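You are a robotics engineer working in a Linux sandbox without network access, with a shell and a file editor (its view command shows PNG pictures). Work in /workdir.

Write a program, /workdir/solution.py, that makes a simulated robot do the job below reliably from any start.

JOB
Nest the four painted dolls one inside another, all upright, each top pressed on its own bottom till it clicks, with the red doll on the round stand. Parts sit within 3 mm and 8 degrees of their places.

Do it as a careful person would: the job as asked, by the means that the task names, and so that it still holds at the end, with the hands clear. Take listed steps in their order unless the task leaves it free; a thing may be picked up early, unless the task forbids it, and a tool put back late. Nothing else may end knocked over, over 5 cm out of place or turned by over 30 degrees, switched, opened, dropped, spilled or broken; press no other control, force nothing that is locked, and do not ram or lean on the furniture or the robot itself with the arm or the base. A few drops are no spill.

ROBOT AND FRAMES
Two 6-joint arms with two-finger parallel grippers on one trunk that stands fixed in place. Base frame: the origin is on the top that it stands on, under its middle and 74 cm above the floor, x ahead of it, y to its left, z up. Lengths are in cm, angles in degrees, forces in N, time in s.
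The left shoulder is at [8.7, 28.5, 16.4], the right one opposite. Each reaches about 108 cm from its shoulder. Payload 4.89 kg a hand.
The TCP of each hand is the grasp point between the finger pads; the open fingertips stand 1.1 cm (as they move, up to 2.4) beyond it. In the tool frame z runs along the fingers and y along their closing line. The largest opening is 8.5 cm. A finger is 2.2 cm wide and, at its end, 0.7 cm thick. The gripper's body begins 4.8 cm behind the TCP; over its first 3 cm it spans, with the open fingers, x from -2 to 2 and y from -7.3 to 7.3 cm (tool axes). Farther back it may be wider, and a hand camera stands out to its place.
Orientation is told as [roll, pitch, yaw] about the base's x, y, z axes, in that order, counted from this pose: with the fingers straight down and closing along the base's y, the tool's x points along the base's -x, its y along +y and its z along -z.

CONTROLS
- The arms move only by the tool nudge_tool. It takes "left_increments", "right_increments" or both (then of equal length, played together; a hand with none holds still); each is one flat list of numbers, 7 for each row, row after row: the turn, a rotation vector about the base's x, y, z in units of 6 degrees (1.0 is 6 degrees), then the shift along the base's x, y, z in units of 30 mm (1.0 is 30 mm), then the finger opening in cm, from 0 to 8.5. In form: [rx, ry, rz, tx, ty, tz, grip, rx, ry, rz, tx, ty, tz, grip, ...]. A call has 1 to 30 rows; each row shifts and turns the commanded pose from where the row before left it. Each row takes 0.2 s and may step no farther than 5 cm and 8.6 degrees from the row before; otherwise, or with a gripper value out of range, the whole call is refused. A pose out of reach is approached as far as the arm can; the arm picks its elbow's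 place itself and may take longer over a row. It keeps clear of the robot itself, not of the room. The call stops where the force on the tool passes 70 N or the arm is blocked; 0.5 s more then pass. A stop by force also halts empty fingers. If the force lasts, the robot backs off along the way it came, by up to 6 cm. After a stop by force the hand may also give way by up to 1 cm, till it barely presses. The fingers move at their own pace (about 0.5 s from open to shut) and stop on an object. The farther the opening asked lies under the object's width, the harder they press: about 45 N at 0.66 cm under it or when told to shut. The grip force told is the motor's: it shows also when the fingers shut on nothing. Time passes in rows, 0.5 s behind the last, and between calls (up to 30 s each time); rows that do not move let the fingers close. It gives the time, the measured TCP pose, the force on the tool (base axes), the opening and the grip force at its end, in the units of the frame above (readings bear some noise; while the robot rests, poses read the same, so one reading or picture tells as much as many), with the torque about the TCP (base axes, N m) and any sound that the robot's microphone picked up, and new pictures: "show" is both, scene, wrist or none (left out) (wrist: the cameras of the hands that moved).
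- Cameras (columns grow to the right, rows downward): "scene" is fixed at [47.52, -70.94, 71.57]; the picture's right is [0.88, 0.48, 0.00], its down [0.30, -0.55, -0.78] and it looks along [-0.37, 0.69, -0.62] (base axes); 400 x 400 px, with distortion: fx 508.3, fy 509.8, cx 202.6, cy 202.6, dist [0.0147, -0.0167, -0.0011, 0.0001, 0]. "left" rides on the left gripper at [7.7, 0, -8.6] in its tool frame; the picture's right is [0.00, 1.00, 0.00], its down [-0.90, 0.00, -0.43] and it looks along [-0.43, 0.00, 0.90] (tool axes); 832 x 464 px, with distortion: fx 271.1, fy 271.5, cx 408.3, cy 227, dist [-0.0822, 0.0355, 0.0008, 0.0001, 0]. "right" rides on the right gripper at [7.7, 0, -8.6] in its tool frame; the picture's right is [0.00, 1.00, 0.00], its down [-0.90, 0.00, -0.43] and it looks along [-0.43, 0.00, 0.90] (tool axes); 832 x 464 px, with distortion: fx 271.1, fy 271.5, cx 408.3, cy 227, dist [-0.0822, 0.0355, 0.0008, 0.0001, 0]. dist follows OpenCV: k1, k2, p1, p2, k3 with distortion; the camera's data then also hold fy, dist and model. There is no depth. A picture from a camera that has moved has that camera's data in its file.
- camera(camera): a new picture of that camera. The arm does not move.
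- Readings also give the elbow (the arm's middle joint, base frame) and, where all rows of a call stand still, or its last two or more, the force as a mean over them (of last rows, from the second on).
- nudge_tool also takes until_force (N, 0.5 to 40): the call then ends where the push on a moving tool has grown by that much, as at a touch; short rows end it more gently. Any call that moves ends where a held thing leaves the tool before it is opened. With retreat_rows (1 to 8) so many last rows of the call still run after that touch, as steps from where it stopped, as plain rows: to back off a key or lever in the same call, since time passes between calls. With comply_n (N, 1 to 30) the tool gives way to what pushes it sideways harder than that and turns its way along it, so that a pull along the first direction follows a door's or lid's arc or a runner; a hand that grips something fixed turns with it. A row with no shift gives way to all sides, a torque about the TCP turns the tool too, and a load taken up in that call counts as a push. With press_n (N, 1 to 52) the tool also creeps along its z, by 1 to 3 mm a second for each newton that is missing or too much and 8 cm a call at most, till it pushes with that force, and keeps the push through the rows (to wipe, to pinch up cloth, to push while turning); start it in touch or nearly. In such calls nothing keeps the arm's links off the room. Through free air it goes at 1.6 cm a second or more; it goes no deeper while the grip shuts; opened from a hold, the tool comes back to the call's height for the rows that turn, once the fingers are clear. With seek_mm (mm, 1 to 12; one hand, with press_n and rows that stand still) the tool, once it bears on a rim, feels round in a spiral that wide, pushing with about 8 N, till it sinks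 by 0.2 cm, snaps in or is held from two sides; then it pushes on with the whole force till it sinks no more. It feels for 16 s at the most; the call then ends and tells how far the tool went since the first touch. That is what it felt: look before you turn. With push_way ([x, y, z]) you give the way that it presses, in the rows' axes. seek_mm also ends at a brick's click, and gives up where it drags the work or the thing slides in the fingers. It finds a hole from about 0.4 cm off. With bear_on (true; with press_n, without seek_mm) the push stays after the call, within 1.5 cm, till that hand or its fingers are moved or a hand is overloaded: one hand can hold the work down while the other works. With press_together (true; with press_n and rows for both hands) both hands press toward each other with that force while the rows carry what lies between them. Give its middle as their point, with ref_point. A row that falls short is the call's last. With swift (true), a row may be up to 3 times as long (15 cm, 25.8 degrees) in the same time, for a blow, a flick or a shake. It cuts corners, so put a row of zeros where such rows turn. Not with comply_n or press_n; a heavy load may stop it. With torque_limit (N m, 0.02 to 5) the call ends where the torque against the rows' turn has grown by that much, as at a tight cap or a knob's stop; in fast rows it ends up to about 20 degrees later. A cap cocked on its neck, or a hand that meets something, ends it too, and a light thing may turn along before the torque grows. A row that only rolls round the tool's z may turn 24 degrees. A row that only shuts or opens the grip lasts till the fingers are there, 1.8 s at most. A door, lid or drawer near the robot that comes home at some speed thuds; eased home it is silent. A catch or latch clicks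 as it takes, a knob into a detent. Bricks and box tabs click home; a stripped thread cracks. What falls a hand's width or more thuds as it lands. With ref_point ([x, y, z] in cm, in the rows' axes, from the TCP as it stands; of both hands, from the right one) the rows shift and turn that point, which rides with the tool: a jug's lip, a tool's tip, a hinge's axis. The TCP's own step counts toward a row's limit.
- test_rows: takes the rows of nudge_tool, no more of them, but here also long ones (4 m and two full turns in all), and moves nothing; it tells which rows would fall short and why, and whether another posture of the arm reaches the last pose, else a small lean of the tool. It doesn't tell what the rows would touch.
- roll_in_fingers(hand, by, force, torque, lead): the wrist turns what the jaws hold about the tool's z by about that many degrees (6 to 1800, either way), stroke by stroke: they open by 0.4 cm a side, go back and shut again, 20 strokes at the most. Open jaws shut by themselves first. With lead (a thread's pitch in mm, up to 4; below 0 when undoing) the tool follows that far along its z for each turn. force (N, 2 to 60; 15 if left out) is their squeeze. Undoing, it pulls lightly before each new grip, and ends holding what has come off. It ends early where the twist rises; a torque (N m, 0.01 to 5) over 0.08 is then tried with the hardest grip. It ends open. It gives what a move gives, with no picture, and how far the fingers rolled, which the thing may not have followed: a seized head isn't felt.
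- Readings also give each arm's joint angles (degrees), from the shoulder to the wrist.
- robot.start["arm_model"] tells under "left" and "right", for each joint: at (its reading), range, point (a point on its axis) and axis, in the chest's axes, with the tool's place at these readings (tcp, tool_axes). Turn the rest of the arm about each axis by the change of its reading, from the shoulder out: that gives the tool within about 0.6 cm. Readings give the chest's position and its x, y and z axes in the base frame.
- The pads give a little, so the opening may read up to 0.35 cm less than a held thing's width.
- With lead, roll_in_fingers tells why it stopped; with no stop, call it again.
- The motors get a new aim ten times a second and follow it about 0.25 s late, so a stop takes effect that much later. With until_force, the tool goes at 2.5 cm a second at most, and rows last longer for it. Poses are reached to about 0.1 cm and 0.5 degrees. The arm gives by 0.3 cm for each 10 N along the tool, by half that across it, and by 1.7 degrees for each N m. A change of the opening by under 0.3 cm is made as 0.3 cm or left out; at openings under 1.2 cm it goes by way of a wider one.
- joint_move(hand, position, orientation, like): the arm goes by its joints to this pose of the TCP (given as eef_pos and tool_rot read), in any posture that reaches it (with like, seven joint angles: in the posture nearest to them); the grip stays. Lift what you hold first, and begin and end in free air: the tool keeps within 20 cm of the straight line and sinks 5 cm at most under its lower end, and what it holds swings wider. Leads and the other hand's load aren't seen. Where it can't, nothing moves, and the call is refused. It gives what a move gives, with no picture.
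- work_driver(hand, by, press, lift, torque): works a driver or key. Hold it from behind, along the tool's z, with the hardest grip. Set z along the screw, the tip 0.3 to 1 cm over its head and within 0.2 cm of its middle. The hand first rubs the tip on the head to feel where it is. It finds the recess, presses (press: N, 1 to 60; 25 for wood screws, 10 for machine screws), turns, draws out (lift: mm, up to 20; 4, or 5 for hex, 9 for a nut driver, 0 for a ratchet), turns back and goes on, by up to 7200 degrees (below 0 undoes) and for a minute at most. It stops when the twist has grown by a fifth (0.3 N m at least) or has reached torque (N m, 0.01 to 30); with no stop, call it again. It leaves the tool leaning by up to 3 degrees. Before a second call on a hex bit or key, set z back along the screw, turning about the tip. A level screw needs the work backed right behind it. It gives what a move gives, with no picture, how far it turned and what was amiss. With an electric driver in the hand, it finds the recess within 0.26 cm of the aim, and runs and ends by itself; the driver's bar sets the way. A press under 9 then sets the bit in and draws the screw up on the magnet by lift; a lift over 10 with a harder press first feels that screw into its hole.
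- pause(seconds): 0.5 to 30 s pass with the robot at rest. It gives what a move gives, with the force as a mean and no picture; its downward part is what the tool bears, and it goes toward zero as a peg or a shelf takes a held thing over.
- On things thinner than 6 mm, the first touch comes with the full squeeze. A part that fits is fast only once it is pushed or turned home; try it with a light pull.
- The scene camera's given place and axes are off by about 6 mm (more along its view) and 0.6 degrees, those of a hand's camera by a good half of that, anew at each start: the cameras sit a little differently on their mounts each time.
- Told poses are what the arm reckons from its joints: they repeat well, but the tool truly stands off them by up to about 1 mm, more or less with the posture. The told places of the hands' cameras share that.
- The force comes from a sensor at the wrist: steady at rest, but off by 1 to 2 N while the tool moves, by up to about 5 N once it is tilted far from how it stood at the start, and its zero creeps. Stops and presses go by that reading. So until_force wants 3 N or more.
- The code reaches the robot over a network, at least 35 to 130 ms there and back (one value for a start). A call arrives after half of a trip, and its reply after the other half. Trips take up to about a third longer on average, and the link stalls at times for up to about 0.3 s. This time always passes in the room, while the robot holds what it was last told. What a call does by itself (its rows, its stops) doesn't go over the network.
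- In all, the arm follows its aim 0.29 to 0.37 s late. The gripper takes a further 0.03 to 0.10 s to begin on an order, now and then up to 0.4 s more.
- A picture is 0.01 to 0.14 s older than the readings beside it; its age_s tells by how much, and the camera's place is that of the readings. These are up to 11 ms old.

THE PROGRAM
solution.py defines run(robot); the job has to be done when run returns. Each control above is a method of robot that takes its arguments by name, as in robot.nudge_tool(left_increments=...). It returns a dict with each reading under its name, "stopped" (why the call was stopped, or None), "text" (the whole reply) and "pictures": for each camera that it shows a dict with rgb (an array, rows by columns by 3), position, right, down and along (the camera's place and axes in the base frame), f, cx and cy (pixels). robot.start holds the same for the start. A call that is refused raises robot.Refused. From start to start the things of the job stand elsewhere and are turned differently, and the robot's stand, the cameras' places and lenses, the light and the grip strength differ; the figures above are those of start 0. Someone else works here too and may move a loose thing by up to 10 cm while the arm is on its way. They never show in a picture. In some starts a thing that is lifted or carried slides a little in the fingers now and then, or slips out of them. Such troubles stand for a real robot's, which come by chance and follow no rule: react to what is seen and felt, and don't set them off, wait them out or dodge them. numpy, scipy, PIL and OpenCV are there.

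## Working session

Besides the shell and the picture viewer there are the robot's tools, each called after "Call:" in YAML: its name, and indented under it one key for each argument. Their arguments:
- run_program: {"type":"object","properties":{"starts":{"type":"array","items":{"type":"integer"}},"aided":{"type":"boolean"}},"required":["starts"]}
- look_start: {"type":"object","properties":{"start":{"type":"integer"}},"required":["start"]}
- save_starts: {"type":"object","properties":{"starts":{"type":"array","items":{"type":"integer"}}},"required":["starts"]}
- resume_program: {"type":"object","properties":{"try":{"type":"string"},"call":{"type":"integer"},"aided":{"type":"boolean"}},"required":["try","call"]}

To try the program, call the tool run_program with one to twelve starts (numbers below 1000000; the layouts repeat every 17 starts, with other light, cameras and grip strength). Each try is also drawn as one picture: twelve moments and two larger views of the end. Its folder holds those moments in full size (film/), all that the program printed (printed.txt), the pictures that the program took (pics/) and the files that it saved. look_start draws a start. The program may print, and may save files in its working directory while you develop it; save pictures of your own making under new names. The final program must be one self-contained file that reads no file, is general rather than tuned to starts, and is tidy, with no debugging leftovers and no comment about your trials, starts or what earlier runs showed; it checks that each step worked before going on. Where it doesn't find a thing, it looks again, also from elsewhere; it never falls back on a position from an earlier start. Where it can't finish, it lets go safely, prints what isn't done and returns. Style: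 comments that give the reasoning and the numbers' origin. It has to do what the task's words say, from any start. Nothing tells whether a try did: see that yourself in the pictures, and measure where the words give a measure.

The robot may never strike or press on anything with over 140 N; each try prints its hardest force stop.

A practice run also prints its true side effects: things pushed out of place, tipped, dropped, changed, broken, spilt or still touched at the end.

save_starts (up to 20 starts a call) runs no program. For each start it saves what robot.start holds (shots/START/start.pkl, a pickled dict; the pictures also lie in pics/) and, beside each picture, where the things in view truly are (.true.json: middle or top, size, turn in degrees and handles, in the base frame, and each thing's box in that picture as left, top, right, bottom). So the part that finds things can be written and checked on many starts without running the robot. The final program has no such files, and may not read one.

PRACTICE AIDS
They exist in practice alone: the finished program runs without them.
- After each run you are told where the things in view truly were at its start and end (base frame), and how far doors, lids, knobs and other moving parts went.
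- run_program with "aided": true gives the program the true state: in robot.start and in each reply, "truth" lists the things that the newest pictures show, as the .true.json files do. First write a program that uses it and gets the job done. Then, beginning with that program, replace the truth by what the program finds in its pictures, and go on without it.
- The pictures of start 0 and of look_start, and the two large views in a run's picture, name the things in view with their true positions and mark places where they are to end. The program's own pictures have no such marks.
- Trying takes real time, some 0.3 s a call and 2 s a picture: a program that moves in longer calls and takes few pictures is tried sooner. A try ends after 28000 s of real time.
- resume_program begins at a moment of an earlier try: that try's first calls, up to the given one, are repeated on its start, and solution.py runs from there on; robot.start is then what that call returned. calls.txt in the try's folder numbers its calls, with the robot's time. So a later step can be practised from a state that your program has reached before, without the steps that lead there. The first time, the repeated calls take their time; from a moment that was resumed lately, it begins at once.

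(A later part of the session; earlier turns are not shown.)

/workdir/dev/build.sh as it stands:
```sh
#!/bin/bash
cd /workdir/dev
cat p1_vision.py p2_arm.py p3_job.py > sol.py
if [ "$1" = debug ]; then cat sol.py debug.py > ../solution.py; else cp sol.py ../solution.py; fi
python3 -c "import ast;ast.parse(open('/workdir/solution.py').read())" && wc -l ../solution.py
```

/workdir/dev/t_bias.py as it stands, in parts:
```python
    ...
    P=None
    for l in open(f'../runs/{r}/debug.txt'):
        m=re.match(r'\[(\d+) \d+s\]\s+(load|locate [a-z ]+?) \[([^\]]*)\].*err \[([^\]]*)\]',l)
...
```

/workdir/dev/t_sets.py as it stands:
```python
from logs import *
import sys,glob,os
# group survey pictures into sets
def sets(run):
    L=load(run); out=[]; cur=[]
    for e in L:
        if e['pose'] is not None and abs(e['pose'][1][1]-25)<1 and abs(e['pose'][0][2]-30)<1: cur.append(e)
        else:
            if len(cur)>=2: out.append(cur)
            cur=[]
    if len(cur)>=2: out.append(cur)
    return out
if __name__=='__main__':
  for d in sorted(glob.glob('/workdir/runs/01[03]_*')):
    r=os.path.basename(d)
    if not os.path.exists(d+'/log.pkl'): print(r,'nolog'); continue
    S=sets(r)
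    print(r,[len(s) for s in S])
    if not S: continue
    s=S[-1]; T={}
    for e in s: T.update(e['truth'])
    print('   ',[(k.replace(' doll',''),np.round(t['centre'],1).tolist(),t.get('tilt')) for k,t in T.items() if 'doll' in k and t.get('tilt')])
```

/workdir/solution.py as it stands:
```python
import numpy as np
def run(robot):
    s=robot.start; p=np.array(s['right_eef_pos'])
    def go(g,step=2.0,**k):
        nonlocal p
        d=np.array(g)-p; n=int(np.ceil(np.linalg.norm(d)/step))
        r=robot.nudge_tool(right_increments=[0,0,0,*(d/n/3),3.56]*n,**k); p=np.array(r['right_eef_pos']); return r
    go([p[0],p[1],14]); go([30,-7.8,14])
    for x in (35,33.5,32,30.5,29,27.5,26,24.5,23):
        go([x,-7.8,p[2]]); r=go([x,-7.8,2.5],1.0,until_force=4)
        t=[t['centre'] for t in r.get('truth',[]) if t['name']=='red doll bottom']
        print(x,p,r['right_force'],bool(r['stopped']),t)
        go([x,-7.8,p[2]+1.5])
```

```bash
cd /workdir/dev; cat p1_vision.py | sed -n 1,360p
```

```text
"""Nest four painted dolls and leave them on the round stand.

The dolls are closed from the inside out: a doll sticks out of the next
bottom and can be held by its head, while fingers would not fit between two
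bottoms. Every part is a turned shape of known outline. It is found by its
colours and then measured by fitting that outline to the edges in a hand
camera's picture. A loop picks the next step from what was last seen, so a
part that was moved or dropped is simply looked for and handled again.

Lengths are in cm, angles in degrees, forces in N, all in the base frame.
"""
import copy
import itertools
from contextlib import suppress

import cv2
import numpy as np
from scipy.optimize import least_squares
from scipy.spatial.transform import Rotation

UP = np.array([0.0, 0.0, 1.0])


def unit(vectors):
    return vectors / np.linalg.norm(vectors, axis=-1, keepdims=True)


def level_distance(a, b):
    return float(np.hypot(a[0] - b[0], a[1] - b[1]))


def heading(vector):
    return float(np.degrees(np.arctan2(vector[1], vector[0])))


def direction(tilt, headings):
    """Unit vectors at this angle from the vertical, toward these headings."""
    tilt, turn = np.radians(tilt), np.radians(headings)
    return np.stack([np.sin(tilt) * np.cos(turn), np.sin(tilt) * np.sin(turn),
                     np.cos(tilt) + 0 * turn], axis=-1)


def angle_between(a, b):
    return float(np.degrees(np.arccos(np.clip(np.dot(a, b), -1, 1))))


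def frames_about(axes):
    """Right-handed frames (as columns) whose third axis is the given one."""
    helper = np.where(np.abs(axes[..., :1]) < 0.8, [1.0, 0, 0], [0, 1.0, 0])
    second = unit(np.cross(axes, helper))
    return np.stack([np.cross(second, axes), second, axes], axis=-1)


# --------------------------------------------------------------------------
# The parts
# --------------------------------------------------------------------------

# What a pixel can show. Grey stands for shadows, the floor and the like,
# black for the robot's fingers.
GREY, TABLE, YELLOW, GREEN, BLUE, RED, WOOD, HOLLOW, BROWN, BLACK = range(10)

# Measures of the parts, taken from side views of them. All four dolls share
# one outline, given as (radius / greatest radius, height / full height).
DOLL_SIZES = {YELLOW: ("yellow", 1.03, 4.0), GREEN: ("green", 1.64, 6.6),
              BLUE: ("blue", 2.27, 9.2), RED: ("red", 2.90, 11.8)}
INNER = {GREEN: YELLOW, BLUE: GREEN, RED: BLUE}
DOLL_OUTLINE = np.array([
    (0.66, 0.00), (0.80, 0.06), (0.91, 0.14), (0.97, 0.23), (0.99, 0.32),
    (0.99, 0.42), (0.97, 0.49), (0.90, 0.56), (0.77, 0.63), (0.70, 0.69),
    (0.70, 0.77), (0.66, 0.84), (0.555, 0.90), (0.40, 0.95), (0.20, 0.985)])
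SEAM = 0.42          # top meets bottom at this share of the height
LIP_HEIGHT = 0.5     # the bare cone above the seam, on which the top sits
LIP_TAPER = 0.28     # it narrows by this much, which guides the top home
WALL = 0.44          # greatest radius less the radius of the mouth
FLOOR = 0.4          # thickness of a bottom's floor, found by touch
STAND_OUTLINE = [(5.36, 0.0), (5.36, 0.73), (4.38, 1.92)]
STAND_SEAT = 1.6     # height of the recess's floor, found by touch


class Grip:
    """Where a part is held: the height of its widest ring there, the width
    of that ring, and how far the fingertips go past it."""

    def __init__(self, height, width, depth):
        self.height, self.width, self.depth = height, width, depth


class Shape:
    """A turned part, with its origin in the middle of its lower face.

    coats gives the colour of each stretch of the outline, the two end faces
    included. grips tells where it is held when it stands and when it lies,
    and lying at what tilt it comes to rest on its side. mouth is the
    (radius, height) of a bottom's opening; what stands out above it is
    loose, and so is left out of the contour. seat is the height at which
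    the next part comes to rest."""

    def __init__(self, name, paint, outline, coats, grips=(), lying=90, mouth=None, seat=0.0):
        self.name, self.paint = name, paint
        self.grips, self.lying, self.mouth, self.seat = grips, lying, mouth, seat
        self.coats = sorted(set(coats))
        outline = np.asarray(outline, float)
        self.radius, self.height = outline.max(axis=0)
        self.profile = np.vstack([(0, 0), outline, (0, self.height)])
        step = np.diff(self.profile, axis=0)
        self.lengths = np.linalg.norm(step, axis=1)
        self.slopes = unit(np.column_stack([step[:, 1], -step[:, 0]]))
        self.areas = np.pi * self.lengths * (self.profile[:-1, 0] + self.profile[1:, 0])
        self.spots, self.spot_normals, stretches = self.scatter(360)
        self.spot_coats = np.asarray(coats)[stretches]
        self.spot_area = self.areas.sum() / len(self.spots)

    def scatter(self, count):
        """Spots of equal area all over the skin, on a golden-angle spiral,
        with their normals and the stretches of the outline they lie on."""
        radii, areas = self.profile[:, 0], self.areas
        share = (np.arange(count) + 0.5) / count * areas.sum()
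        stretch = np.searchsorted(np.cumsum(areas), share)
        part = 1 - (np.cumsum(areas)[stretch] - share) / areas[stretch]
        r0, r1 = radii[stretch], radii[stretch + 1]
        radius = np.sqrt(r0 ** 2 + part * (r1 ** 2 - r0 ** 2))
        along = stretch + part * (r0 + r1) / (r0 + radius)
        turn = np.arange(count) * np.pi * (3 - np.sqrt(5))
        return self.points(along, turn), self._swing(self.slopes[stretch], turn), stretch

    @staticmethod
    def _swing(flat, turn):
        return np.column_stack([flat[:, 0] * np.cos(turn),
                                flat[:, 0] * np.sin(turn), flat[:, 1]])

    def points(self, along, turn):
        """Points of the skin; along counts the profile's corners."""
        corners = np.arange(len(self.profile))
        flat = [np.interp(along, corners, c) for c in self.profile.T]
        return self._swing(np.column_stack(flat), turn)

    def depth_below_origin(self, axes):
        """How far the lowest point lies under the origin, for these axes."""
        upright = np.asarray(axes)[..., 2:]
        radii, heights = self.profile.T
        lean = np.sqrt(np.maximum(0, 1 - upright ** 2))
        return (radii * lean - heights * upright).max(axis=-1)

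    def encloses(self, points, margin=0.0):
        x, y, z = np.moveaxis(points, -1, 0)
        radii, heights = self.profile[1:-1].T
        return ((np.hypot(x, y) < np.interp(z, heights, radii) - margin)
                & (z > margin) & (z < self.height - margin))

    def distance(self, points):
        """From points to the skin; below zero inside."""
        flat = np.stack([np.hypot(points[..., 0], points[..., 1]), points[..., 2]], axis=-1)
        offsets, steps = flat[..., None, :] - self.profile[:-1], np.diff(self.profile, axis=0)
        share = np.clip((offsets * steps).sum(axis=-1) / self.lengths ** 2, 0, 1)
        gap = np.linalg.norm(offsets - share[..., None] * steps, axis=-1).min(axis=-1)
        return np.where(self.encloses(points), -gap, gap)

    def hides(self, eye, points):
        """Which sight lines to these points pass well through the shape."""
        rays = unit(points - eye)
        nearest = rays @ (UP * self.height / 2 - eye)
        reach = np.hypot(self.radius, self.height / 2)
        steps = nearest[:, None] + np.linspace(-reach, reach, 48)
        return self.encloses(eye + steps[..., None] * rays[:, None], 0.03).any(axis=1)

    def contour(self, eye, spacing=0.12):
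        """The outline as the eye sees it: points, their outward directions,
        and which of them belong to the mouth rather than to the skin.

        A sight line grazes each conical stretch along two straight lines;
        arcs of the corner rings join them."""
        bearing, span = np.arctan2(eye[1], eye[0]), np.hypot(eye[0], eye[1])
        offset = (self.slopes * (self.profile[:-1] - (0, eye[2]))).sum(axis=1)
        cosine = offset / np.maximum(self.slopes[:, 0] * span, 1e-9)
        graze = np.arccos(np.clip(cosine, -1, 1))
        marks = []
        for i, length in enumerate(self.lengths):
            sweep = graze[i] - graze[i - 1] if i else 0
            count = int(round(sweep * self.profile[i, 0] / spacing))
            marks += [(i, graze[i] - sweep * (k + 0.5) / count)
                      for k in range(count)]
            count = int(round(length / spacing)) if abs(cosine[i]) < 1 else 0
            marks += [(i + (k + 0.5) / count, graze[i]) for k in range(count)]
        along, turn = np.array(marks).T
        along, turn = np.tile(along, 2), bearing + np.concatenate([turn, -turn])
        points = self.points(along, turn)
        top = self.mouth[1] if self.mouth else self.height
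        outward = points - UP * top / 2
        skin = len(points)
        if self.mouth and eye[2] > top + 1:
            ring = np.arange(0, 2 * np.pi, spacing / self.mouth[0])
            rim = self._swing(np.tile(self.mouth, (len(ring), 1)), ring)
            points, turn = np.vstack([points, rim]), np.concatenate([turn, ring])
            outward = np.vstack([outward, rim * (1, 1, 0)])
        tangent = np.column_stack([-np.sin(turn), np.cos(turn), 0 * turn])
        normals = unit(np.cross(tangent, points - eye))
        normals *= np.sign((normals * outward).sum(axis=1))[:, None]
        keep = (points[:, 2] < top + 1e-6) & ~self.hides(eye, points)
        return points[keep], normals[keep], (np.arange(len(points)) >= skin)[keep]


def doll_outline(paint):
    return np.vstack([DOLL_OUTLINE, (0.04, 1.0)]) * DOLL_SIZES[paint][1:]


def head_grip(paint, cut=0.0):
    """The head is widest at 0.76 of the height. The fingertips end in the
    neck, where the shoulders back them up under a push."""
    _, radius, height = DOLL_SIZES[paint]
    return Grip(0.76 * height - cut, 1.43 * radius, 0.105 * height)


def belly_grip(paint, level):
    """The belly is all but a cylinder from 0.3 to 0.45 of the height."""
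    _, radius, height = DOLL_SIZES[paint]
    return Grip(level * height, 2 * radius, max(0.08 * height, 0.5))


def whole_doll(paint):
    outline = doll_outline(paint)
    coats = [WOOD if paint in INNER else paint] + [paint] * len(outline)
    return Shape(f"{DOLL_SIZES[paint][0]} doll", paint, outline, coats,
                 (head_grip(paint), belly_grip(paint, 0.44)), lying=93)


def doll_top(paint):
    """On its side a top rests on its shoulder and its head."""
    name, _, height = DOLL_SIZES[paint]
    outline = doll_outline(paint) - (0, SEAM * height)
    outline = outline[outline[:, 1] > -0.01]
    return Shape(f"{name} top", paint, outline, [HOLLOW] + [paint] * len(outline),
                 [head_grip(paint, SEAM * height)] * 2, lying=103)


def doll_bottom(paint, inner=None):
    """A bottom, empty or with the inner doll standing in it."""
    name, radius, height = DOLL_SIZES[paint]
    outline = doll_outline(paint)
    outline = outline[outline[:, 1] < SEAM * height + 0.01]
    rim = SEAM * height + LIP_HEIGHT
    mouth = (radius - WALL, rim)
    coats = [WOOD] + [paint] * (len(outline) - 1) + [WOOD, WOOD, HOLLOW]
    outline = np.vstack([outline, (radius - LIP_TAPER, rim), mouth])
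    if inner:
        doll = doll_outline(inner) + (0, FLOOR)
        upper = doll[doll[:, 1] > rim + 0.05]
        waist = np.interp(rim, doll[:, 1], doll[:, 0])
        outline = np.vstack([outline, (waist, rim + 0.01), upper])
        coats[-1:] = [inner] * (len(upper) + 2)
    return Shape(f"{name} bottom" + (" with a doll in it" if inner else ""),
                 paint, outline, coats, [belly_grip(paint, 0.37)] * 2,
                 90 if inner else 85, mouth, SEAM * height if inner else FLOOR)


DOLL = {paint: whole_doll(paint) for paint in DOLL_SIZES}
TOP = {paint: doll_top(paint) for paint in INNER}
BOTTOM = {paint: doll_bottom(paint) for paint in INNER}
FILLED = {paint: doll_bottom(paint, inner) for paint, inner in INNER.items()}
STAND = Shape("stand", BROWN, STAND_OUTLINE, [BROWN] * 4, seat=STAND_SEAT)
BARE = Shape("bare table", TABLE, [(4.0, 0.0), (4.0, 0.01)], [TABLE] * 3)


class Body:
    """A shape somewhere: its origin and the direction of its axis."""

    def __init__(self, shape, origin, axis=UP):
        self.shape = shape
        self.origin, self.axis = np.array(origin, float), np.array(axis, float)

    @property
    def middle(self):
        return self.origin + self.axis * self.shape.height / 2

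    @property
    def tilt(self):
        return angle_between(self.axis, UP)

    @property
    def lies(self):
        return 45 < self.tilt < 135

    @property
    def grip(self):
        return self.shape.grips[self.lies]

    @property
    def lowest(self):
        return self.origin[2] - self.shape.depth_below_origin(self.axis)

    @property
    def highest(self):
        return self.origin[2] + self.shape.depth_below_origin(-self.axis)

    def to_own(self, points):
        return (points - self.origin) @ frames_about(self.axis)

    def from_own(self, points):
        return self.origin + points @ frames_about(self.axis).T

    def moved(self, turn, shift):
        return Body(self.shape, turn @ self.origin + shift, turn @ self.axis)

    def shifted(self, shift):
        return Body(self.shape, self.origin + shift, self.axis)

    def distance(self, points):
        return self.shape.distance(self.to_own(points))


# --------------------------------------------------------------------------
# Pictures
# --------------------------------------------------------------------------

def _evidence_table():
    """How much a pixel's colour (column) speaks for a coat (row)."""
    table = np.full((10, 10), -0.4)     # things in front
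    table[:, [GREY, BLACK]], table[:, TABLE] = 0.0, -1.0
    table[YELLOW:RED + 1, WOOD] = -0.2  # faces and flowers
    table[YELLOW:RED + 1, YELLOW:RED + 1] = -1.0
    table[GREEN:RED + 1, YELLOW] = 0.0  # each doll has yellow trimmings
    table[RED, BROWN] = table[BROWN, HOLLOW] = table[HOLLOW, BROWN] = 0.0
    table[WOOD, HOLLOW] = 0.0           # a lip in the shade
    np.fill_diagonal(table, 1.0)
    return table


EVIDENCE = _evidence_table()


class View:
    """A picture with its camera. mount corrects the camera's told place by
    a shift (cm) and a turn (radians) in its own axes."""

    def __init__(self, picture, mount=np.zeros(6)):
        self.picture = picture
        self.rgb = picture["rgb"].astype(np.float32)
        self.remount(mount)
        smooth = cv2.GaussianBlur(self.rgb, (0, 0), 0.7) + 4
        self.table_colour = self._table_colour(smooth)
        self.colours = self._classify(smooth / self.table_colour)

    def remount(self, mount):
        told = np.array([self.picture[k] for k in ("right", "down", "along")])
        self.axes = Rotation.from_rotvec(mount[3:]).as_matrix() @ told
        self.eye = np.array(self.picture["position"]) + mount[:3] @ told

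    def project(self, points):
        """Pixels of points; what is behind the lens lands far outside."""
        lens = self.picture
        x, y, z = np.moveaxis((points - self.eye) @ self.axes.T, -1, 0)
        x, y = x / np.maximum(z, 1e-3), y / np.maximum(z, 1e-3)
        k1, k2, p1, p2, k3 = lens["dist"]
        r2 = np.minimum(x * x + y * y, 5.0)     # beyond the picture's corners
        gain = 1 + r2 * (k1 + r2 * (k2 + r2 * k3))
        u = x * gain + 2 * p1 * x * y + p2 * (r2 + 2 * x * x)
        v = y * gain + 2 * p2 * x * y + p1 * (r2 + 2 * y * y)
        return np.stack([lens["f"] * u + lens["cx"],
                         lens["fy"] * v + lens["cy"]], axis=-1)

    def on_level(self, pixels, height):
```

```bash
cd /workdir/dev; cat p1_vision.py | sed -n 361,700p
```

```text
        """Where the sight lines of pixels meet a level plane."""
        lens = self.picture
        matrix = np.array([[lens["f"], 0, lens["cx"]],
                           [0, lens["fy"], lens["cy"]], [0, 0, 1]])
        flat = cv2.undistortPoints(np.reshape(pixels, (-1, 1, 2)).astype(float),
                                   matrix, np.array(lens["dist"], float))[:, 0]
        rays = np.column_stack([flat, np.ones(len(flat))]) @ self.axes
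        drop = np.minimum(rays[:, 2:], -1e-3)
        return self.eye + rays * (height - self.eye[2]) / drop

    def shows(self, pixels, border=0):
        size = np.array(self.rgb.shape[1::-1]) - 1
        return ((pixels >= border) & (pixels <= size - border)).all(axis=-1)

    def colours_at(self, pixels):
        inside = self.shows(pixels)
        u, v = np.moveaxis(np.rint(pixels * inside[..., None]).astype(int), -1, 0)
        return np.where(inside, self.colours[v, u], GREY)

    def _table_colour(self, smooth):
        """The commonest colour between the arms' feet. Dividing by it takes
        out the light's and the camera's tint and brightness."""
        v, u = np.mgrid[0:smooth.shape[0]:6, 0:smooth.shape[1]:6].reshape(2, -1)
        x, y, _ = self.on_level(np.column_stack([u, v]), 0).T
        between = (x > -10) & (x < 58) & (np.abs(y) < 42)
        colours = smooth[v, u][between if between.sum() > 200 else ...]
        light = colours.sum(axis=1)
        colours = colours[light > 0.5 * np.percentile(light, 85)]
        tints = np.log(colours[:, [0, 2]] / colours[:, [1]])
        trials = tints[::max(1, len(tints) // 100)]
        near = np.linalg.norm(tints - trials[:, None], axis=2) < 0.08
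        return np.median(colours[near[near.sum(axis=1).argmax()]], axis=0)

    @staticmethod
    def _classify(ratio):
        """The bounds lie in the gaps between the clusters that the coats
        form in log(red / green) and log(blue / green), with the table at 0."""
        red = np.log(ratio[..., 0] / ratio[..., 1])
        blue = np.log(ratio[..., 2] / ratio[..., 1])
        light = ratio.mean(axis=2)
        warm = (red > 0.19) & (blue > -0.42) & (blue < 0.3 * red + 0.05)
        rules = [
            (RED, (red > 0.72) & (blue > -0.55)),
            (YELLOW, (blue < np.where(light > 0.85, -0.28, -0.45))
             & (red > 0.12) & (red < 0.22 - 0.2 * blue)),    # not the stand's brass
            (GREEN, (red < -0.16) & (blue < 0.0)),
            (BLUE, (red < 0.03) & (red + blue > 0.33)),    # not the arms' pale caps
            (TABLE, (np.hypot(red, 0.7 * blue) < 0.13) & (light > 0.7)),
            (BROWN, warm & (red > 0.42)),
            (WOOD, warm & (light > 0.68) & (blue > -0.15)),
            (HOLLOW, warm & (light <= 0.68)),
            (BLACK, light < 0.35)]
        return np.select([rule for _, rule in rules],
                         [colour for colour, _ in rules], GREY).astype(np.uint8)

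    def blobs(self, colours, height, least_area):
        """The middles of patches of these colours, put at a given height.
        What the picture's border cuts off could be anything."""
        mask = np.isin(self.colours, colours).astype(np.uint8)
        mask = cv2.morphologyEx(mask, cv2.MORPH_CLOSE, np.ones((3, 3)))
        _, _, stats, middles = cv2.connectedComponentsWithStats(mask)
        if len(middles) < 2:
            return np.empty((0, 3))
        places = self.on_level(middles[1:], height)
        scale = (places - self.eye) @ self.axes[2] / self.picture["f"]
        corners, sizes, areas = stats[1:, :2], stats[1:, 2:4], stats[1:, 4]
        whole = self.shows(corners, 2) & self.shows(corners + sizes, 2)
        return places[whole & (areas >= 10) & (areas * scale ** 2 > least_area)]

    def cover(self, bodies, border):
        """A mask of what the bodies cover, with a border (pixels)."""
        mask = np.zeros(self.colours.shape, np.uint8)
        for body in bodies:
            pixels = self.project(body.from_own(body.shape.spots))
            pixels = pixels[self.shows(pixels, -100)].astype(np.int32)
            if len(pixels) > 2:
                hull = cv2.convexHull(pixels)
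                cv2.fillConvexPoly(mask, hull, 1)
                cv2.polylines(mask, [hull], True, 1, 2 * border + 1)
        return mask > 0

    def without(self, body):
        """This view with a body in the foreground blacked out."""
        view = copy.copy(self)
        view.colours = np.where(self.cover([body], 1), BLACK, self.colours)
        return view

    def pattern(self, pixels):
        """The fine detail at rows of pixels, each row as a unit vector. The
        shading changes only over many pixels, and is taken out."""
        light = np.log(self.rgb + 12)
        detail = cv2.GaussianBlur(light, (0, 0), 1) - cv2.GaussianBlur(light, (0, 0), 3)
        samples = cv2.remap(detail, pixels.astype(np.float32), None, cv2.INTER_LINEAR)
        return unit(samples.reshape(len(pixels), -1) + 1e-9)

    def edges(self, body, reach, others=()):
        """Edges within reach (pixels) of the body's contour: the contour's
        points in the body's frame, the edges' pixels and their normals, and
        how many points were tried. None is tried next to other bodies."""
        own, normals, mouth = body.shape.contour(body.to_own(self.eye))
        pixels = self.project(body.from_own(own))
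        across = unit(self.project(body.from_own(own + 0.02 * normals)) - pixels)
        tried = self.shows(pixels, reach + 3)
        u, v = np.rint(pixels * tried[:, None]).astype(int).T
        tried &= ~self.cover(others, reach + 1)[v, u]
        steps = np.arange(-reach - 1.25, reach + 1.3, 0.25)
        lines = pixels[:, None] + steps[:, None] * across[:, None]
        aside = (across[:, ::-1] * (1, -1))[:, None]
        seen = sum(cv2.remap(self.rgb, (lines + k * aside).astype(np.float32),
                             None, cv2.INTER_LINEAR) for k in (-1, 0, 1)) / 3
        # The fingers are far darker than the table, and hide what they touch.
        tried &= mouth | (seen[:, -1].sum(axis=1) > 0.35 * self.table_colour.sum())
        # A lens blurs in linear light, so the picture's gamma is undone.
        seen = (seen / self.table_colour) ** 2.2
        # Shadows only darken the table, so along the skin tint counts for
        # more than brightness, and the outermost clear edge is taken.
        seen -= 0.7 * seen.mean(axis=2, keepdims=True) * ~mouth[:, None, None]
        slope = np.linalg.norm(seen[:, 6:] - seen[:, :-6], axis=2)
        before, here, after = slope[:, :-4], slope[:, 2:-2], slope[:, 4:]
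        least = np.where(mouth, 0.9, 0.35) * here.max(axis=1)
        peaks = ((here >= slope[:, 1:-3]) & (here > slope[:, 3:-1])
                 & (here > np.maximum(least, 0.05)[:, None]))
        best = np.arange(len(own)), peaks.shape[1] - 1 - peaks[:, ::-1].argmax(axis=1)
        bend = np.minimum(before[best] - 2 * here[best] + after[best], -1e-6)
        offset = steps[5:-5][best[1]] + np.clip(
            0.25 * (before[best] - after[best]) / bend, -0.25, 0.25)
        found = tried & peaks.any(axis=1)
        edges = pixels + offset[:, None] * across
        return own[found], edges[found], across[found], int(tried.sum())


# --------------------------------------------------------------------------
# Finding and measuring
# --------------------------------------------------------------------------

LEAST_MATCH = 0.2    # a part in plain view scores 0.4 to 0.9
PLAINLY_GONE = -0.3  # a hidden part scores about 0, its bare place down to -1
# The work lies between and ahead of the arms' feet; the painter's things
# stand farther out to the sides.
WORK_MIDDLE, WORK_REACH = np.array([30, 0]), np.array([50, 58])


def match(shape, origins, axes, views):
    """For each pose, how well the pictures' colours agree with the shape:
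    near 1 for a full match, 0 if hidden, -1 on the bare table. The shape's
    own colours just outside its contour count against it, since they show
    that the thing is larger."""
    frames = frames_about(axes).transpose(0, 2, 1)
    points = origins[:, None] + shape.spots @ frames
    normals = shape.spot_normals @ frames
    agreed, area = 0.0, 20.0     # a few pixels alone shall not convince
    for view in views:
        sight = view.eye - points
        depth = np.maximum(-sight @ view.axes[2], 1.0)
        pixels = view.project(points)
        weight = (np.maximum(0, (normals * sight).sum(axis=2)) / depth ** 3
                  * shape.spot_area * view.picture["f"] ** 2 * view.shows(pixels))
        colours = view.colours_at(pixels)
        weight *= np.where(colours == BLACK, 0.2, 1.0)
        evidence = EVIDENCE[shape.spot_coats, colours]
        outside = view.colours_at(view.project(halo(shape, origins, axes, view.eye)))
        excess = np.isin(outside, shape.coats).mean(axis=1, keepdims=True)
        agreed = agreed + (weight * (evidence - 0.8 * excess)).sum(axis=1)
        area = area + weight.sum(axis=1)
    return agreed / area


def halo(shape, origins, axes, eye, gap=0.3):
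    """For each pose, points all round the shape as the eye sees it, a gap
    outside it. Each is the shape's farthest point in one direction."""
    sight = unit(origins + axes * shape.height / 2 - eye)
    turns = np.linspace(0, 2 * np.pi, 20, endpoint=False)
    ways = (np.column_stack([np.cos(turns), np.sin(turns), 0 * turns])
            @ frames_about(sight).transpose(0, 2, 1))
    # Tipped back by the angle that the shape fills, they touch it as the
    # sight lines do.
    size = np.hypot(shape.radius, shape.height / 2) / np.linalg.norm(
        origins + axes * shape.height / 2 - eye, axis=1)
    ways = unit(ways - 0.7 * (size[:, None] * sight)[:, None])
    axial = (ways * axes[:, None]).sum(axis=2, keepdims=True)
    radial = ways - axial * axes[:, None]
    spread = np.linalg.norm(radial, axis=2, keepdims=True) + 1e-9
    radii, heights = shape.profile.T
    best = (spread * radii + axial * heights).argmax(axis=2)[..., None]
    return (origins[:, None] + heights[best] * axes[:, None]
            + radii[best] * radial / spread + gap * ways)


def agreement(body, views):
    return float(match(body.shape, body.origin[None], body.axis[None], views)[0])


def settle(body, views, shift):
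    """The best matching pose near the body's, by a narrowing random search
    over its place and heading, and its score."""
    shape, rng = body.shape, np.random.default_rng(0)
    middle, turn = body.middle, heading(body.axis)
    for narrowing in 0.68 ** np.arange(7 if body.lies else 5):
        noise = rng.normal(size=(40, 3)) * narrowing
        noise[0] = 0
        middles, turns = middle + noise * (shift, shift, 0), turn + 15 * noise[:, 2]
        axes = direction(body.tilt, turns)
        origins = middles - axes * shape.height / 2
        scores = match(shape, origins, axes, views)
        best = np.argsort(-scores)[:4]
        middle, turn = middles[best].mean(axis=0), turns[best].mean()
    return Body(shape, origins[best[0]], axes[best[0]]), float(scores[best[0]])


def misfit(view, body, own, edges, across):
    return ((view.project(body.from_own(own)) - edges) * across).sum(axis=1)


def measure(body, view, others=(), spread=(0.5, 0.5, 0, 10)):
    """The body fitted to the edges, and the share of its contour that lies
    on one. spread tells how unsure its x, y, z and heading are."""
    def posed(values):
        change = values * spread
        axis = direction(body.tilt, heading(body.axis) + change[3])
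        return Body(body.shape, body.middle + change[:3] - axis * body.shape.height / 2, axis)

    values = np.zeros(4)
    for reach in (4, 3, 2):
        *trace, tried = view.edges(posed(values), reach, others)
        if len(trace[0]) < 12:
            return body, 0.0
        values = least_squares(
            lambda v: np.concatenate([misfit(view, posed(v), *trace), v]),
            values, loss="cauchy", f_scale=reach / 4, max_nfev=12).x
    # A pixel, or in close views the 0.06 cm to which the outline is known.
    allowed = max(1, 0.06 * view.picture["f"] / np.linalg.norm(body.middle - view.eye))
    return posed(values), (np.abs(misfit(view, posed(values), *trace)) < allowed).sum() / tried


def ground(place, stand):
    """The height of what a thing at this place rests on."""
    off = level_distance(place, stand.origin) if stand else np.inf
    top_radius, top = STAND_OUTLINE[-1]
    return STAND_SEAT if off < 0.8 else top if off < top_radius else 0.0


def candidates(shape, views, stand=None, fallen=False):
    """(score, body) for each place where the shape may be. With fallen it
    may also lie, or as a bottom stand on its mouth."""
    colours = shape.coats if shape.mouth else [shape.paint]
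    places = []
    for view in views:
        for place in view.blobs(colours, 0.6 * shape.height, 0.3 * shape.radius ** 2):
            if (np.all(np.abs(place[:2] - WORK_MIDDLE) < WORK_REACH)
                    and all(level_distance(place, p) > 1 for p in places)):
                places.append(place)
    stances = [UP[None]]
    if fallen:
        stances.append(direction(shape.lying, np.arange(0, 360, 30)))
        if shape in BOTTOM.values():
            stances.append(-UP[None])
    found = []
    for place, axes in itertools.product(places, stances):
        origins = place - axes * shape.height / 2
        origins[:, 2] = shape.depth_below_origin(axes) + ground(place, stand)
        scores = match(shape, origins, axes, views)
        for i in np.argsort(-scores)[:3]:
            if scores[i] > -0.45:
                body, score = settle(Body(shape, origins[i], axes[i]), views, 0.9)
                rise = ground(body.middle, stand) - body.lowest
                if abs(rise) > 0.1:
                    body, score = settle(body.shifted(UP * rise), views, 0.4)
                found.append((score, body))
    return found


def overlap(a, b):
    """Whether two bodies claim the same place."""
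    return min(a.distance(b.middle) - 0.6 * b.shape.radius,
               b.distance(a.middle) - 0.6 * a.shape.radius) < 0


def assign(entries, taken=()):
    """{shape: (score, body)}: the best set of matches that leave each other
    room. Each is tried first in turn, as a top and a bottom look alike."""
    entries = sorted((entry for entry in entries if entry[0] > LEAST_MATCH
                      and not any(overlap(entry[1], body) for body in taken)),
                     key=lambda entry: -entry[0])

    def chosen(first):
        found = {}
        for score, body in [first] + entries:
            if body.shape not in found and not any(
                    overlap(body, other) for _, other in found.values()):
                found[body.shape] = score, body
        return found

    return max(map(chosen, entries), default={},
               key=lambda found: sum(score for score, _ in found.values()))


def calibrate(views, stand):
    """The camera's mount and the stand, from views of it from all sides.
    Also gives the typical misfit in pixels."""
    # The mount is off by about 0.4 cm and 0.35 degrees, says its maker.
    spread = np.array([0.4] * 3 + [np.radians(0.35)] * 3 + [1.0] * 2)

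    def solution(values):
        change = values * spread
        for view in views:
            view.remount(change[:6])
        return change[:6], Body(STAND, stand.origin + (*change[6:], 0))

    def misfits(values):
        body = solution(values)[1]
        return np.concatenate([misfit(view, body, *trace[:3])
                               for view, trace in zip(views, traces)] + [values])

    values = np.zeros(8)
    guesses = [settle(stand, [view], 0.6)[0] for view in views]
    for reach in (9, 5, 3, 2):
        traces = [view.edges(body, reach) for view, body in zip(views, guesses)]
        values = least_squares(misfits, values, loss="cauchy",
                               f_scale=reach / 4, max_nfev=20).x
        guesses = [solution(values)[1]] * len(views)
    return *solution(values), float(np.median(np.abs(misfits(values))))
```

```bash
cd /workdir; grep -H -E 'PLAN.*bare table' runs/01[0-8]_start*/debug.txt | grep -v None | sed -E 's/runs\///; s/\/debug.txt//; s/-> bare table \[[^]]*\]//' | cut -c1-110 | awk '{print}' | grep -vE '\[ *(0|25|45|-25)\. ' | head -60
```

```text
010_start10:[193 223s] PLAN green bottom  left [ 62. -48. -42.] tests 45
010_start10:[235 294s] PLAN green bottom  left [ 57. -27. -42.] tests 57
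010_start10:[320 439s] PLAN green bottom  left [ 41. -10. -42.] tests 84
010_start10:[536 787s] PLAN green bottom  left [ 52. -32. -42.] tests 158
010_start10:[621 919s] PLAN green bottom  left [ 52. -28. -42.] tests 185
010_start10:[663 983s] PLAN green bottom  left [ 55.  -9. -42.] tests 197
010_start10:[702 1047s] PLAN green bottom  left [ 74. -47. -50.] tests 206
010_start10:[744 1114s] PLAN green bottom  left [ 51. -23. -42.] tests 218
010_start10:[832 1250s] PLAN green bottom  left [ 72. -42. -50.] tests 248
010_start10:[874 1316s] PLAN green bottom  left [ 50.  -6. -42.] tests 260
010_start10:[998 1510s] PLAN green bottom  left [ 50. -22. -42.] tests 298
010_start10:[1037 1575s] PLAN green bottom  left [ 72. -43. -50.] tests 307
010_start10:[1159 1769s] PLAN green bottom  left [ 43. -10. -42.] tests 343
010_start10:[1201 1832s] PLAN green bottom  left [ 46.  -3. -42.] tests 355
010_start10:[1243 1895s] PLAN green bottom  left [ 62. -22. -42.] tests 367
010_start10:[1375 2083s] PLAN green bottom  left [ 69. -49. -50.] tests 413
010_start10:[1573 2406s] PLAN green bottom  left [ 49.  -5. -42.] tests 469
010_start10:[1615 2467s] PLAN green bottom  left [ 55. -25. -42.] tests 481
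010_start10:[1786 2722s] PLAN green bottom  left [ 57. -26. -42.] tests 538
010_start10:[1825 2784s] PLAN green bottom  left [ 77. -46. -50.] tests 547
010_start10:[1867 2846s] PLAN green bottom  left [ 53. -42. -42.] tests 559
010_start10:[1909 2912s] PLAN green bottom  left [ 50. -29. -42.] tests 571
010_start10:[1951 2976s] PLAN green bottom  left [ 60. -24. -42.] tests 583
010_start3:[178 197s] PLAN green bottom with a doll in it  left [  61. -100.  -50.] tests 60
010_start3:[221 274s] PLAN green bottom with a doll in it  left [  55. -102.  -50.] tests 71
010_start3:[405 589s] PLAN green bottom with a doll in it  left [ 58. -98. -42.] tests 111
010_start3:[446 672s] PLAN green bottom with a doll in it  left [  57. -107.  -42.] tests 122
010_start3:[487 738s] PLAN green bottom with a doll in it  left [  55. -104.  -42.] tests 133
010_start3:[595 926s] PLAN green bottom with a doll in it  left [  55. -102.  -50.] tests 157
010_start3:[702 1112s] PLAN green bottom with a doll in it  left [  58. -110.  -42.] tests 180
010_start3:[809 1298s] PLAN green bottom with a doll in it  left [  56. -109.  -50.] tests 203
010_start3:[849 1363s] PLAN green bottom with a doll in it  left [  57. -103.  -50.] tests 213
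010_start3:[957 1550s] PLAN green bottom with a doll in it  left [  57. -104.  -50.] tests 237
010_start3:[998 1613s] PLAN green bottom with a doll in it  left [  53. -106.  -42.] tests 248
010_start3:[1038 1676s] PLAN green bottom with a doll in it  left [ 64. -84. -42.] tests 258
010_start3:[1210 1905s] PLAN green bottom with a doll in it  left [  61. -102.  -42.] tests 315
010_start3:[1249 1987s] PLAN green bottom with a doll in it  left [  57. -115.  -50.] tests 324
010_start3:[1463 2331s] PLAN green bottom with a doll in it  left [ 59. -90. -50.] tests 382
010_start3:[1502 2395s] PLAN green bottom with a doll in it  left [  59. -113.  -50.] tests 391
010_start3:[1786 2853s] PLAN green bottom with a doll in it  left [ 56. -98. -42.] tests 459
010_start3:[1894 3055s] PLAN green bottom with a doll in it  left [ 61. -95. -42.] tests 483
010_start3:[2158 3486s] PLAN green bottom with a doll in it  left [ 61. -85. -50.] tests 549
010_start3:[2197 3569s] PLAN green bottom with a doll in it  left [  58. -116.  -50.] tests 558
010_start3:[2238 3634s] PLAN green bottom with a doll in it  left [ 55. -93. -42.] tests 569
010_start3:[2277 3699s] PLAN green bottom with a doll in it  left [  55. -112.  -50.] tests 578
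010_start3:[2317 3764s] PLAN green bottom with a doll in it  left [ 61. -98. -42.] tests 588
010_start3:[2461 4016s] PLAN green bottom with a doll in it  left [  56. -110.  -50.] tests 620
010_start3:[2500 4081s] PLAN green bottom with a doll in it  left [ 60. -99. -50.] tests 629
010_start6:[475 623s] PLAN green bottom  left [ 59. -65. -50.] tests 125
010_start7:[784 1104s] PLAN green bottom  left [ 54. 196. -42.] tests 305
010_start7:[954 1433s] PLAN green bottom  left [ 57. 196. -42.] tests 361
010_start7:[993 1510s] PLAN green bottom  left [  43. -133.  -42.] tests 370
010_start7:[1121 1732s] PLAN green bottom  left [ 32. 196. -42.] tests 412
010_start7:[1330 2104s] PLAN green bottom  left [ 54. 197. -42.] tests 479
010_start7:[1494 2399s] PLAN green bottom  left [ 53. 197. -42.] tests 529
010_start7:[2003 3282s] PLAN green bottom  left [ 44. 201. -42.] tests 700
015_start4:[145 166s] PLAN yellow doll  right [ 53.  34. -40.] tests 38
015_start4:[218 262s] PLAN yellow doll  right [ 53.  33. -40.] tests 59
015_start4:[265 322s] PLAN yellow doll  left [ 53.  26. -40.] tests 78
015_start4:[322 384s] PLAN yellow doll  right [ 53.   1. -40.] tests 95
```

```bash
cd /workdir/dev; cat logs.py; cat t_score.py; cat t_top.py; cat t_v3.py
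```

```text
import pickle,glob,cv2,numpy as np,importlib,sol
from sol import *
np.set_printoptions(precision=2,suppress=True,linewidth=220)
SH={s.name:s for d in (DOLL,TOP,BOTTOM,FILLED) for s in d.values()}; SH['stand']=STAND
PAL=np.array([(128,128,128),(0,0,0),(0,255,255),(0,255,0),(255,0,0),(0,0,255),(200,230,255),(120,0,120),(30,90,170),(60,60,60),(255,255,255)],np.uint8)
def load(run):
    d='/workdir/runs/'+run; L=pickle.load(open(d+'/log.pkl','rb'))
    last={}
    F=sorted((int(f.split('/')[-1].split('_')[0]),f) for f in glob.glob(d+'/pics/*.png')); F=[f for k,f in F if k]
    for e,f in zip(L,F): e['file']=f; last[e['cam']]=e['mount']; assert e['cam'] in f
    for e in L: e['final_mount']=last[e['cam']]
    return L
def view(e):
    im=cv2.imread(e['file'])
    return None if im is None else View(dict(e['pic'],rgb=im[...,::-1]),e['final_mount'])
def tname(s):
    if s.paint==YELLOW: return 'little yellow doll'
    return DOLL_SIZES[s.paint][0]+(' doll top' if s in TOP.values() else ' doll bottom')
def theight(s): return s.height if (s in TOP.values() or s.paint==YELLOW) else BOTTOM[s.paint].height
def draw(v,bodies,centre,size=100,S=3,labels=False):
    im=PAL[v.colours] if labels else v.rgb[...,::-1].astype(np.uint8).copy(); p=v.project(np.array(centre,float))
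    p=np.clip(p,0,[831,463])
    im=cv2.resize(cv2.getRectSubPix(im,(size,size),tuple(map(float,p))),None,fx=S,fy=S,interpolation=0 if labels else cv2.INTER_CUBIC)
    for b,col in zip(bodies,[(255,0,255),(255,255,0),(0,0,255)]*3):
        for q in v.project(b.from_own(b.shape.contour(b.to_own(v.eye))[0])):
            if np.abs(q).max()<2000: cv2.circle(im,tuple(((q-p+size/2)*S).astype(int)),0,col)
    return im
from t_stock import *
import multiprocessing as mp, sol
def truth_shapes(T):
    g=lambda n:T[n]['centre']
    steps=0
    for a,b in (('little yellow doll','green doll bottom'),('green doll top','green doll bottom'),('green doll bottom','blue doll bottom'),('blue doll top','blue doll bottom'),('blue doll bottom','red doll bottom'),('red doll top','red doll bottom')):
        if level_distance(g(a),g(b))<1 or (steps in(1,3) and T[b]['tilt']>20 and T[a]['tilt']>20 and level_distance(g(a),g(b))<6): steps+=1
        else: break
    return steps,{s:T[tname(s)] for s in shapes_after(steps)}
def one(i):
    c=C[i]; V=[view(e) for e in c['E']]; steps,TS=truth_shapes(c['T']); t0=time.process_time()
    out=f"{c['run']} {c['n']} stage {steps}:"
    opts=range(7)[max(0,steps-2):steps+2]
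    EN={s:candidates(s,V,c['stand'],True) for s in {s for k in opts for s in shapes_after(k)}}
    t1=time.process_time()-t0
    for s in sorted(EN,key=lambda s:(s.paint,s.name)):
        en=EN[s]
        def istrue(b): 
            t=TS.get(s)
            return t is not None and level_distance(b.origin+b.axis*theight(s)/2,t['centre'])<0.8 and abs(b.tilt-t['tilt'])<20
        tr=max([x for x,b in en if istrue(b)],default=-9); fa=max([(x,b) for x,b in en if not istrue(b)],default=(-9,None),key=lambda x:x[0])
        nm=''.join(w[0] for w in s.name.split()[:3])
        if s in TS:
            out+=f" {nm}={tr:.2f}"+('L' if TS[s]['tilt']>20 else '')
            if fa[0]>tr-0.15 or (s.paint==YELLOW and fa[0]>0.1): out+=f"[!{fa[0]:.2f}@{fa[1].middle[:2].round().astype(int).tolist()} t{fa[1].tilt:.0f}]" if fa[1] else '[none]'
        elif fa[0]>0.25: out+=f" ({nm} {fa[0]:.2f}@{fa[1].middle[:2].round().astype(int).tolist()} t{fa[1].tilt:.0f})"
    W=[]
    for k in opts:
        sh=shapes_after(k); f=assign([e for s in sh for e in EN[s]])
        W.append(round(sum(f[s][0]-LEAST_MATCH if s in f else -0.6 for s in sh),2))
    return out+f" | W {dict(zip(opts,W))} {t1:.0f}s {time.process_time()-t0-t1:.0f}s"
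C=cases()
if len(sys.argv)>1: C=[c for c in C if c['n']>100]
if __name__=='__main__':
    with mp.Pool() as p:
        for o in p.imap(one,range(len(C))): print(o,flush=True)
from logs import *
L=load('017_start101'); sh=TOP[GREEN]
V=[(e,view(e)) for e in L if 161<e['n']<=233]
b=Body(sh,[0,0,0],direction(103,0)); 
best=max(((agreement(bb,[v for e,v in V]),h,bb) for h in range(0,360,10) for ax in [direction(103,h)] for bb in [Body(sh,np.array([31.4,8.7,1.3])-ax*sh.height/2,ax)]),key=lambda x:x[0]); print(best[:2]); b=best[2]
for e,v in V:
    B=v.blobs([GREEN],2.3,0.1); B=[p.round(1).tolist() for p in B if abs(p[0]-30)<50 and abs(p[1])<58]
    print(e['n'],e['cam'],f'{agreement(b,[v]):.2f}',measure(b,v)[1].__round__(2),B)
for vs in (V[:4],V): print([(round(s,2),c.middle.round(1).tolist(),round(c.tilt)) for s,c in sorted(candidates(sh,[v for e,v in vs],None,True),key=lambda x:-x[0])[:6]])
from logs import *
L=load('018_start101'); ims=[]
for n in (220,231,282,766,770,833):
    e=min(L,key=lambda e:abs(e['n']-n)); v=view(e); t=e['truth'].get('green doll bottom') or e['truth'].get('green doll top')
    if not t: print(n,'no'); continue
    N=[x for x in e['notes'] if x[0]=='green doll']; print(e['n'],e['cam'],t['centre'],[(round(agreement(Body(DOLL[GREEN],*x[1:3]),[v]),2),round(float(x[3]),2)) for x in N],v.table_colour)
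    ims.append(np.vstack([draw(v,[],t['centre'],120,2),draw(v,[],t['centre'],120,2,True)]))
cv2.imwrite('v.png',np.hstack(ims))
L=load('018_start117'); e=[e for e in L if e['n']==152][0]; b=Body(DOLL[YELLOW],[33.67,19.93,1.11],direction(93,1)); print(e['pose'],gripping(b,53,1).position)
```

```bash
cd /workdir; grep -H -E 'PLAN.*bare table' runs/01[5-8]_start*/debug.txt | grep -v None | sed -E 's/runs\///; s/\/debug.txt//; s/-> bare table \[[^]]*\]//; s/tests.*//; s/\[[0-9]+ [0-9]+s\] PLAN//' | cut -c1-110 | grep -vE '\[ *(0|25|45|-25)\. ' | awk '{k=$1" "$2" "$3; c[k]++; l[k]=$0} END{for(k in c) print c[k], l[k]}' | sort -k2 | head -40; cat dev/t_stock.py | head -30
```

```text
4 015_start4: yellow doll  right [ 53.   1. -40.] 
1 016_start15: blue top  left [  55. -154.  -48.] 
1 017_start105: blue top  right [ 63. -52. -40.] 
1 017_start108: yellow doll  right [ 53. -83. -40.] 
1 018_start101: blue doll  left [ 53.  -0. -40.] 
2 018_start101: green doll  left [  53. -118.  -40.] 
11 018_start116: blue top  right [ 63.  47. -40.] 
12 018_start117: yellow doll  left [ 53.  -3. -40.] 
1 018_start122: green doll  left [ 53.  48. -40.] 
from logs import *
from t_sets import sets
import sys,glob,os,time
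def cases():
    out=[]
    for d in sorted(glob.glob('/workdir/runs/01[03]_*')):
        r=os.path.basename(d)
        if not os.path.exists(d+'/log.pkl'): continue
        seen=set()
        for s in sets(r):
            s4=[e for e in s if (round(e['pose'][0][0]),abs(round(e['pose'][0][1]))) in ((48,16),(24,10))][:4]
            if len(s4)<4 or any(e['final_mount'] is None for e in s4): continue
            T={}
            for e in s: T.update(e['truth'])
            key=tuple(sorted((k,tuple(np.round(np.array(t['centre'])/3)),round(t.get('tilt',0)/30)) for k,t in T.items() if 'doll' in k))
            if key in seen: continue
            seen.add(key)
            st=[p for p in s4[-1]['parts'] if p[0]=='stand']
            out.append(dict(run=r,n=s4[0]['n'],E=s4,T=T,stand=Body(STAND,st[0][1]) if st else None))
    return out
if __name__=='__main__':
    C=cases()
    for c in C:
        print(c['run'],c['n'],[(k.replace(' doll','').replace('little ',''),np.round(t['centre'],1).tolist(),t.get('tilt')) for k,t in c['T'].items() if 'doll' in k and (t.get('tilt') or t['foot_top_z'][0]>0.1)], len([k for k in c['T'] if 'doll' in k]))
```

```bash
cd /workdir/dev; ./build.sh debug; export OMP_NUM_THREADS=1; python3 t_top.py 2>&1 | cut -c1-260; python3 t_v3.py | cut -c1-250
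```

```text
1732 ../solution.py
(0.15180926283497898, 340)
170 left 0.02 0.48 [[15.7, -1.3, 2.3], [16.6, -2.3, 2.3], [30.5, 8.2, 2.3], [31.0, 10.2, 2.3], [33.2, 8.3, 2.3]]
175 left -0.16 0.83 [[30.9, 8.1, 2.3]]
184 right 0.38 0.85 [[16.0, -4.4, 2.3], [16.7, -3.1, 2.3], [31.3, 7.8, 2.3]]
189 right 0.00 0.0 []
194 right 0.41 0.86 []
199 right 0.55 0.64 [[31.3, 7.4, 2.3]]
204 right 0.25 0.87 [[-13.9, 36.7, 2.3], [30.9, 7.8, 2.3]]
209 right 0.00 0.0 [[15.9, -4.8, 2.3]]
218 left 0.14 0.56 [[31.4, 10.2, 2.3], [33.7, 8.3, 2.3]]
223 left 0.04 0.5 [[16.1, -0.6, 2.3], [32.0, 10.5, 2.3]]
228 left 0.03 0.86 [[30.8, 7.9, 2.3]]
233 left -0.28 0.6 [[31.3, 10.4, 2.3], [15.6, -0.7, 2.3]]
[(0.03, [30.5, 8.7, 1.9], 0), (-0.03, [30.5, 8.5, 1.2], 103), (-0.03, [30.7, 8.6, 1.2], 103), (-0.03, [30.6, 8.7, 1.2], 103)]
[(0.14, [31.4, 8.6, 1.2], 103), (0.14, [31.5, 8.6, 1.2], 103), (0.07, [31.0, 8.7, 1.9], 0), (0.06, [31.0, 8.7, 1.9], 0), (0.04, [-14.9, 35.7, 1.2], 103), (0.03, [-14.8, 35.6, 1.2], 103)]
220 right [21.4, 13.2, 1.7] [] [142.54 167.37 139.4 ]
231 right [21.4, 13.2, 1.7] [(0.23, 0.75), (0.21, 0.36), (0.23, 0.75), (0.28, 0.38), (0.24, 0.76), (0.11, 0.36), (-0.03, 0.54), (0.03, 0.51), (0.01, 0.44)] [127.96 150.13 124.52]
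282 left [21.4, 13.2, 1.7] [(0.2, 0.74), (0.09, 0.33), (0.17, 0.33), (0.2, 0.32), (0.17, 0.43), (0.2, 0.74), (0.15, 0.36), (0.2, 0.72), (0.18, 0.48), (0.2, 0.72), (0.24, 0.44)] [148.5  165.46 132.03]
766 left [21.4, 13.2, 1.7] [(0.18, 0.66), (0.2, 0.35), (0.24, 0.35), (0.17, 0.66), (0.14, 0.36), (0.12, 0.35), (0.16, 0.35), (0.21, 0.34), (0.12, 0.4)] [151.31 170.06 135.04]
770 left [21.4, 13.2, 1.7] [(0.33, 0.34), (0.36, 0.16), (0.29, 0.33), (0.26, 0.34), (0.2, 0.29), (0.32, 0.14), (0.15, 0.34), (0.04, 0.38), (0.3, 0.27)] [130.12 146.91 115.67]
833 left [36.0, 11.9, 1.6] [(0.43, 0.69), (0.42, 0.67), (0.11, 0.36), (0.19, 0.34), (0.42, 0.68), (0.33, 0.45), (0.13, 0.32), (0.52, 0.72)] [168.33 189.36 152.64]
(array([36.85, 20.05,  8.06]), array([ 0.1, 52.9,  1.1])) [36.73 19.98  2.62]
```

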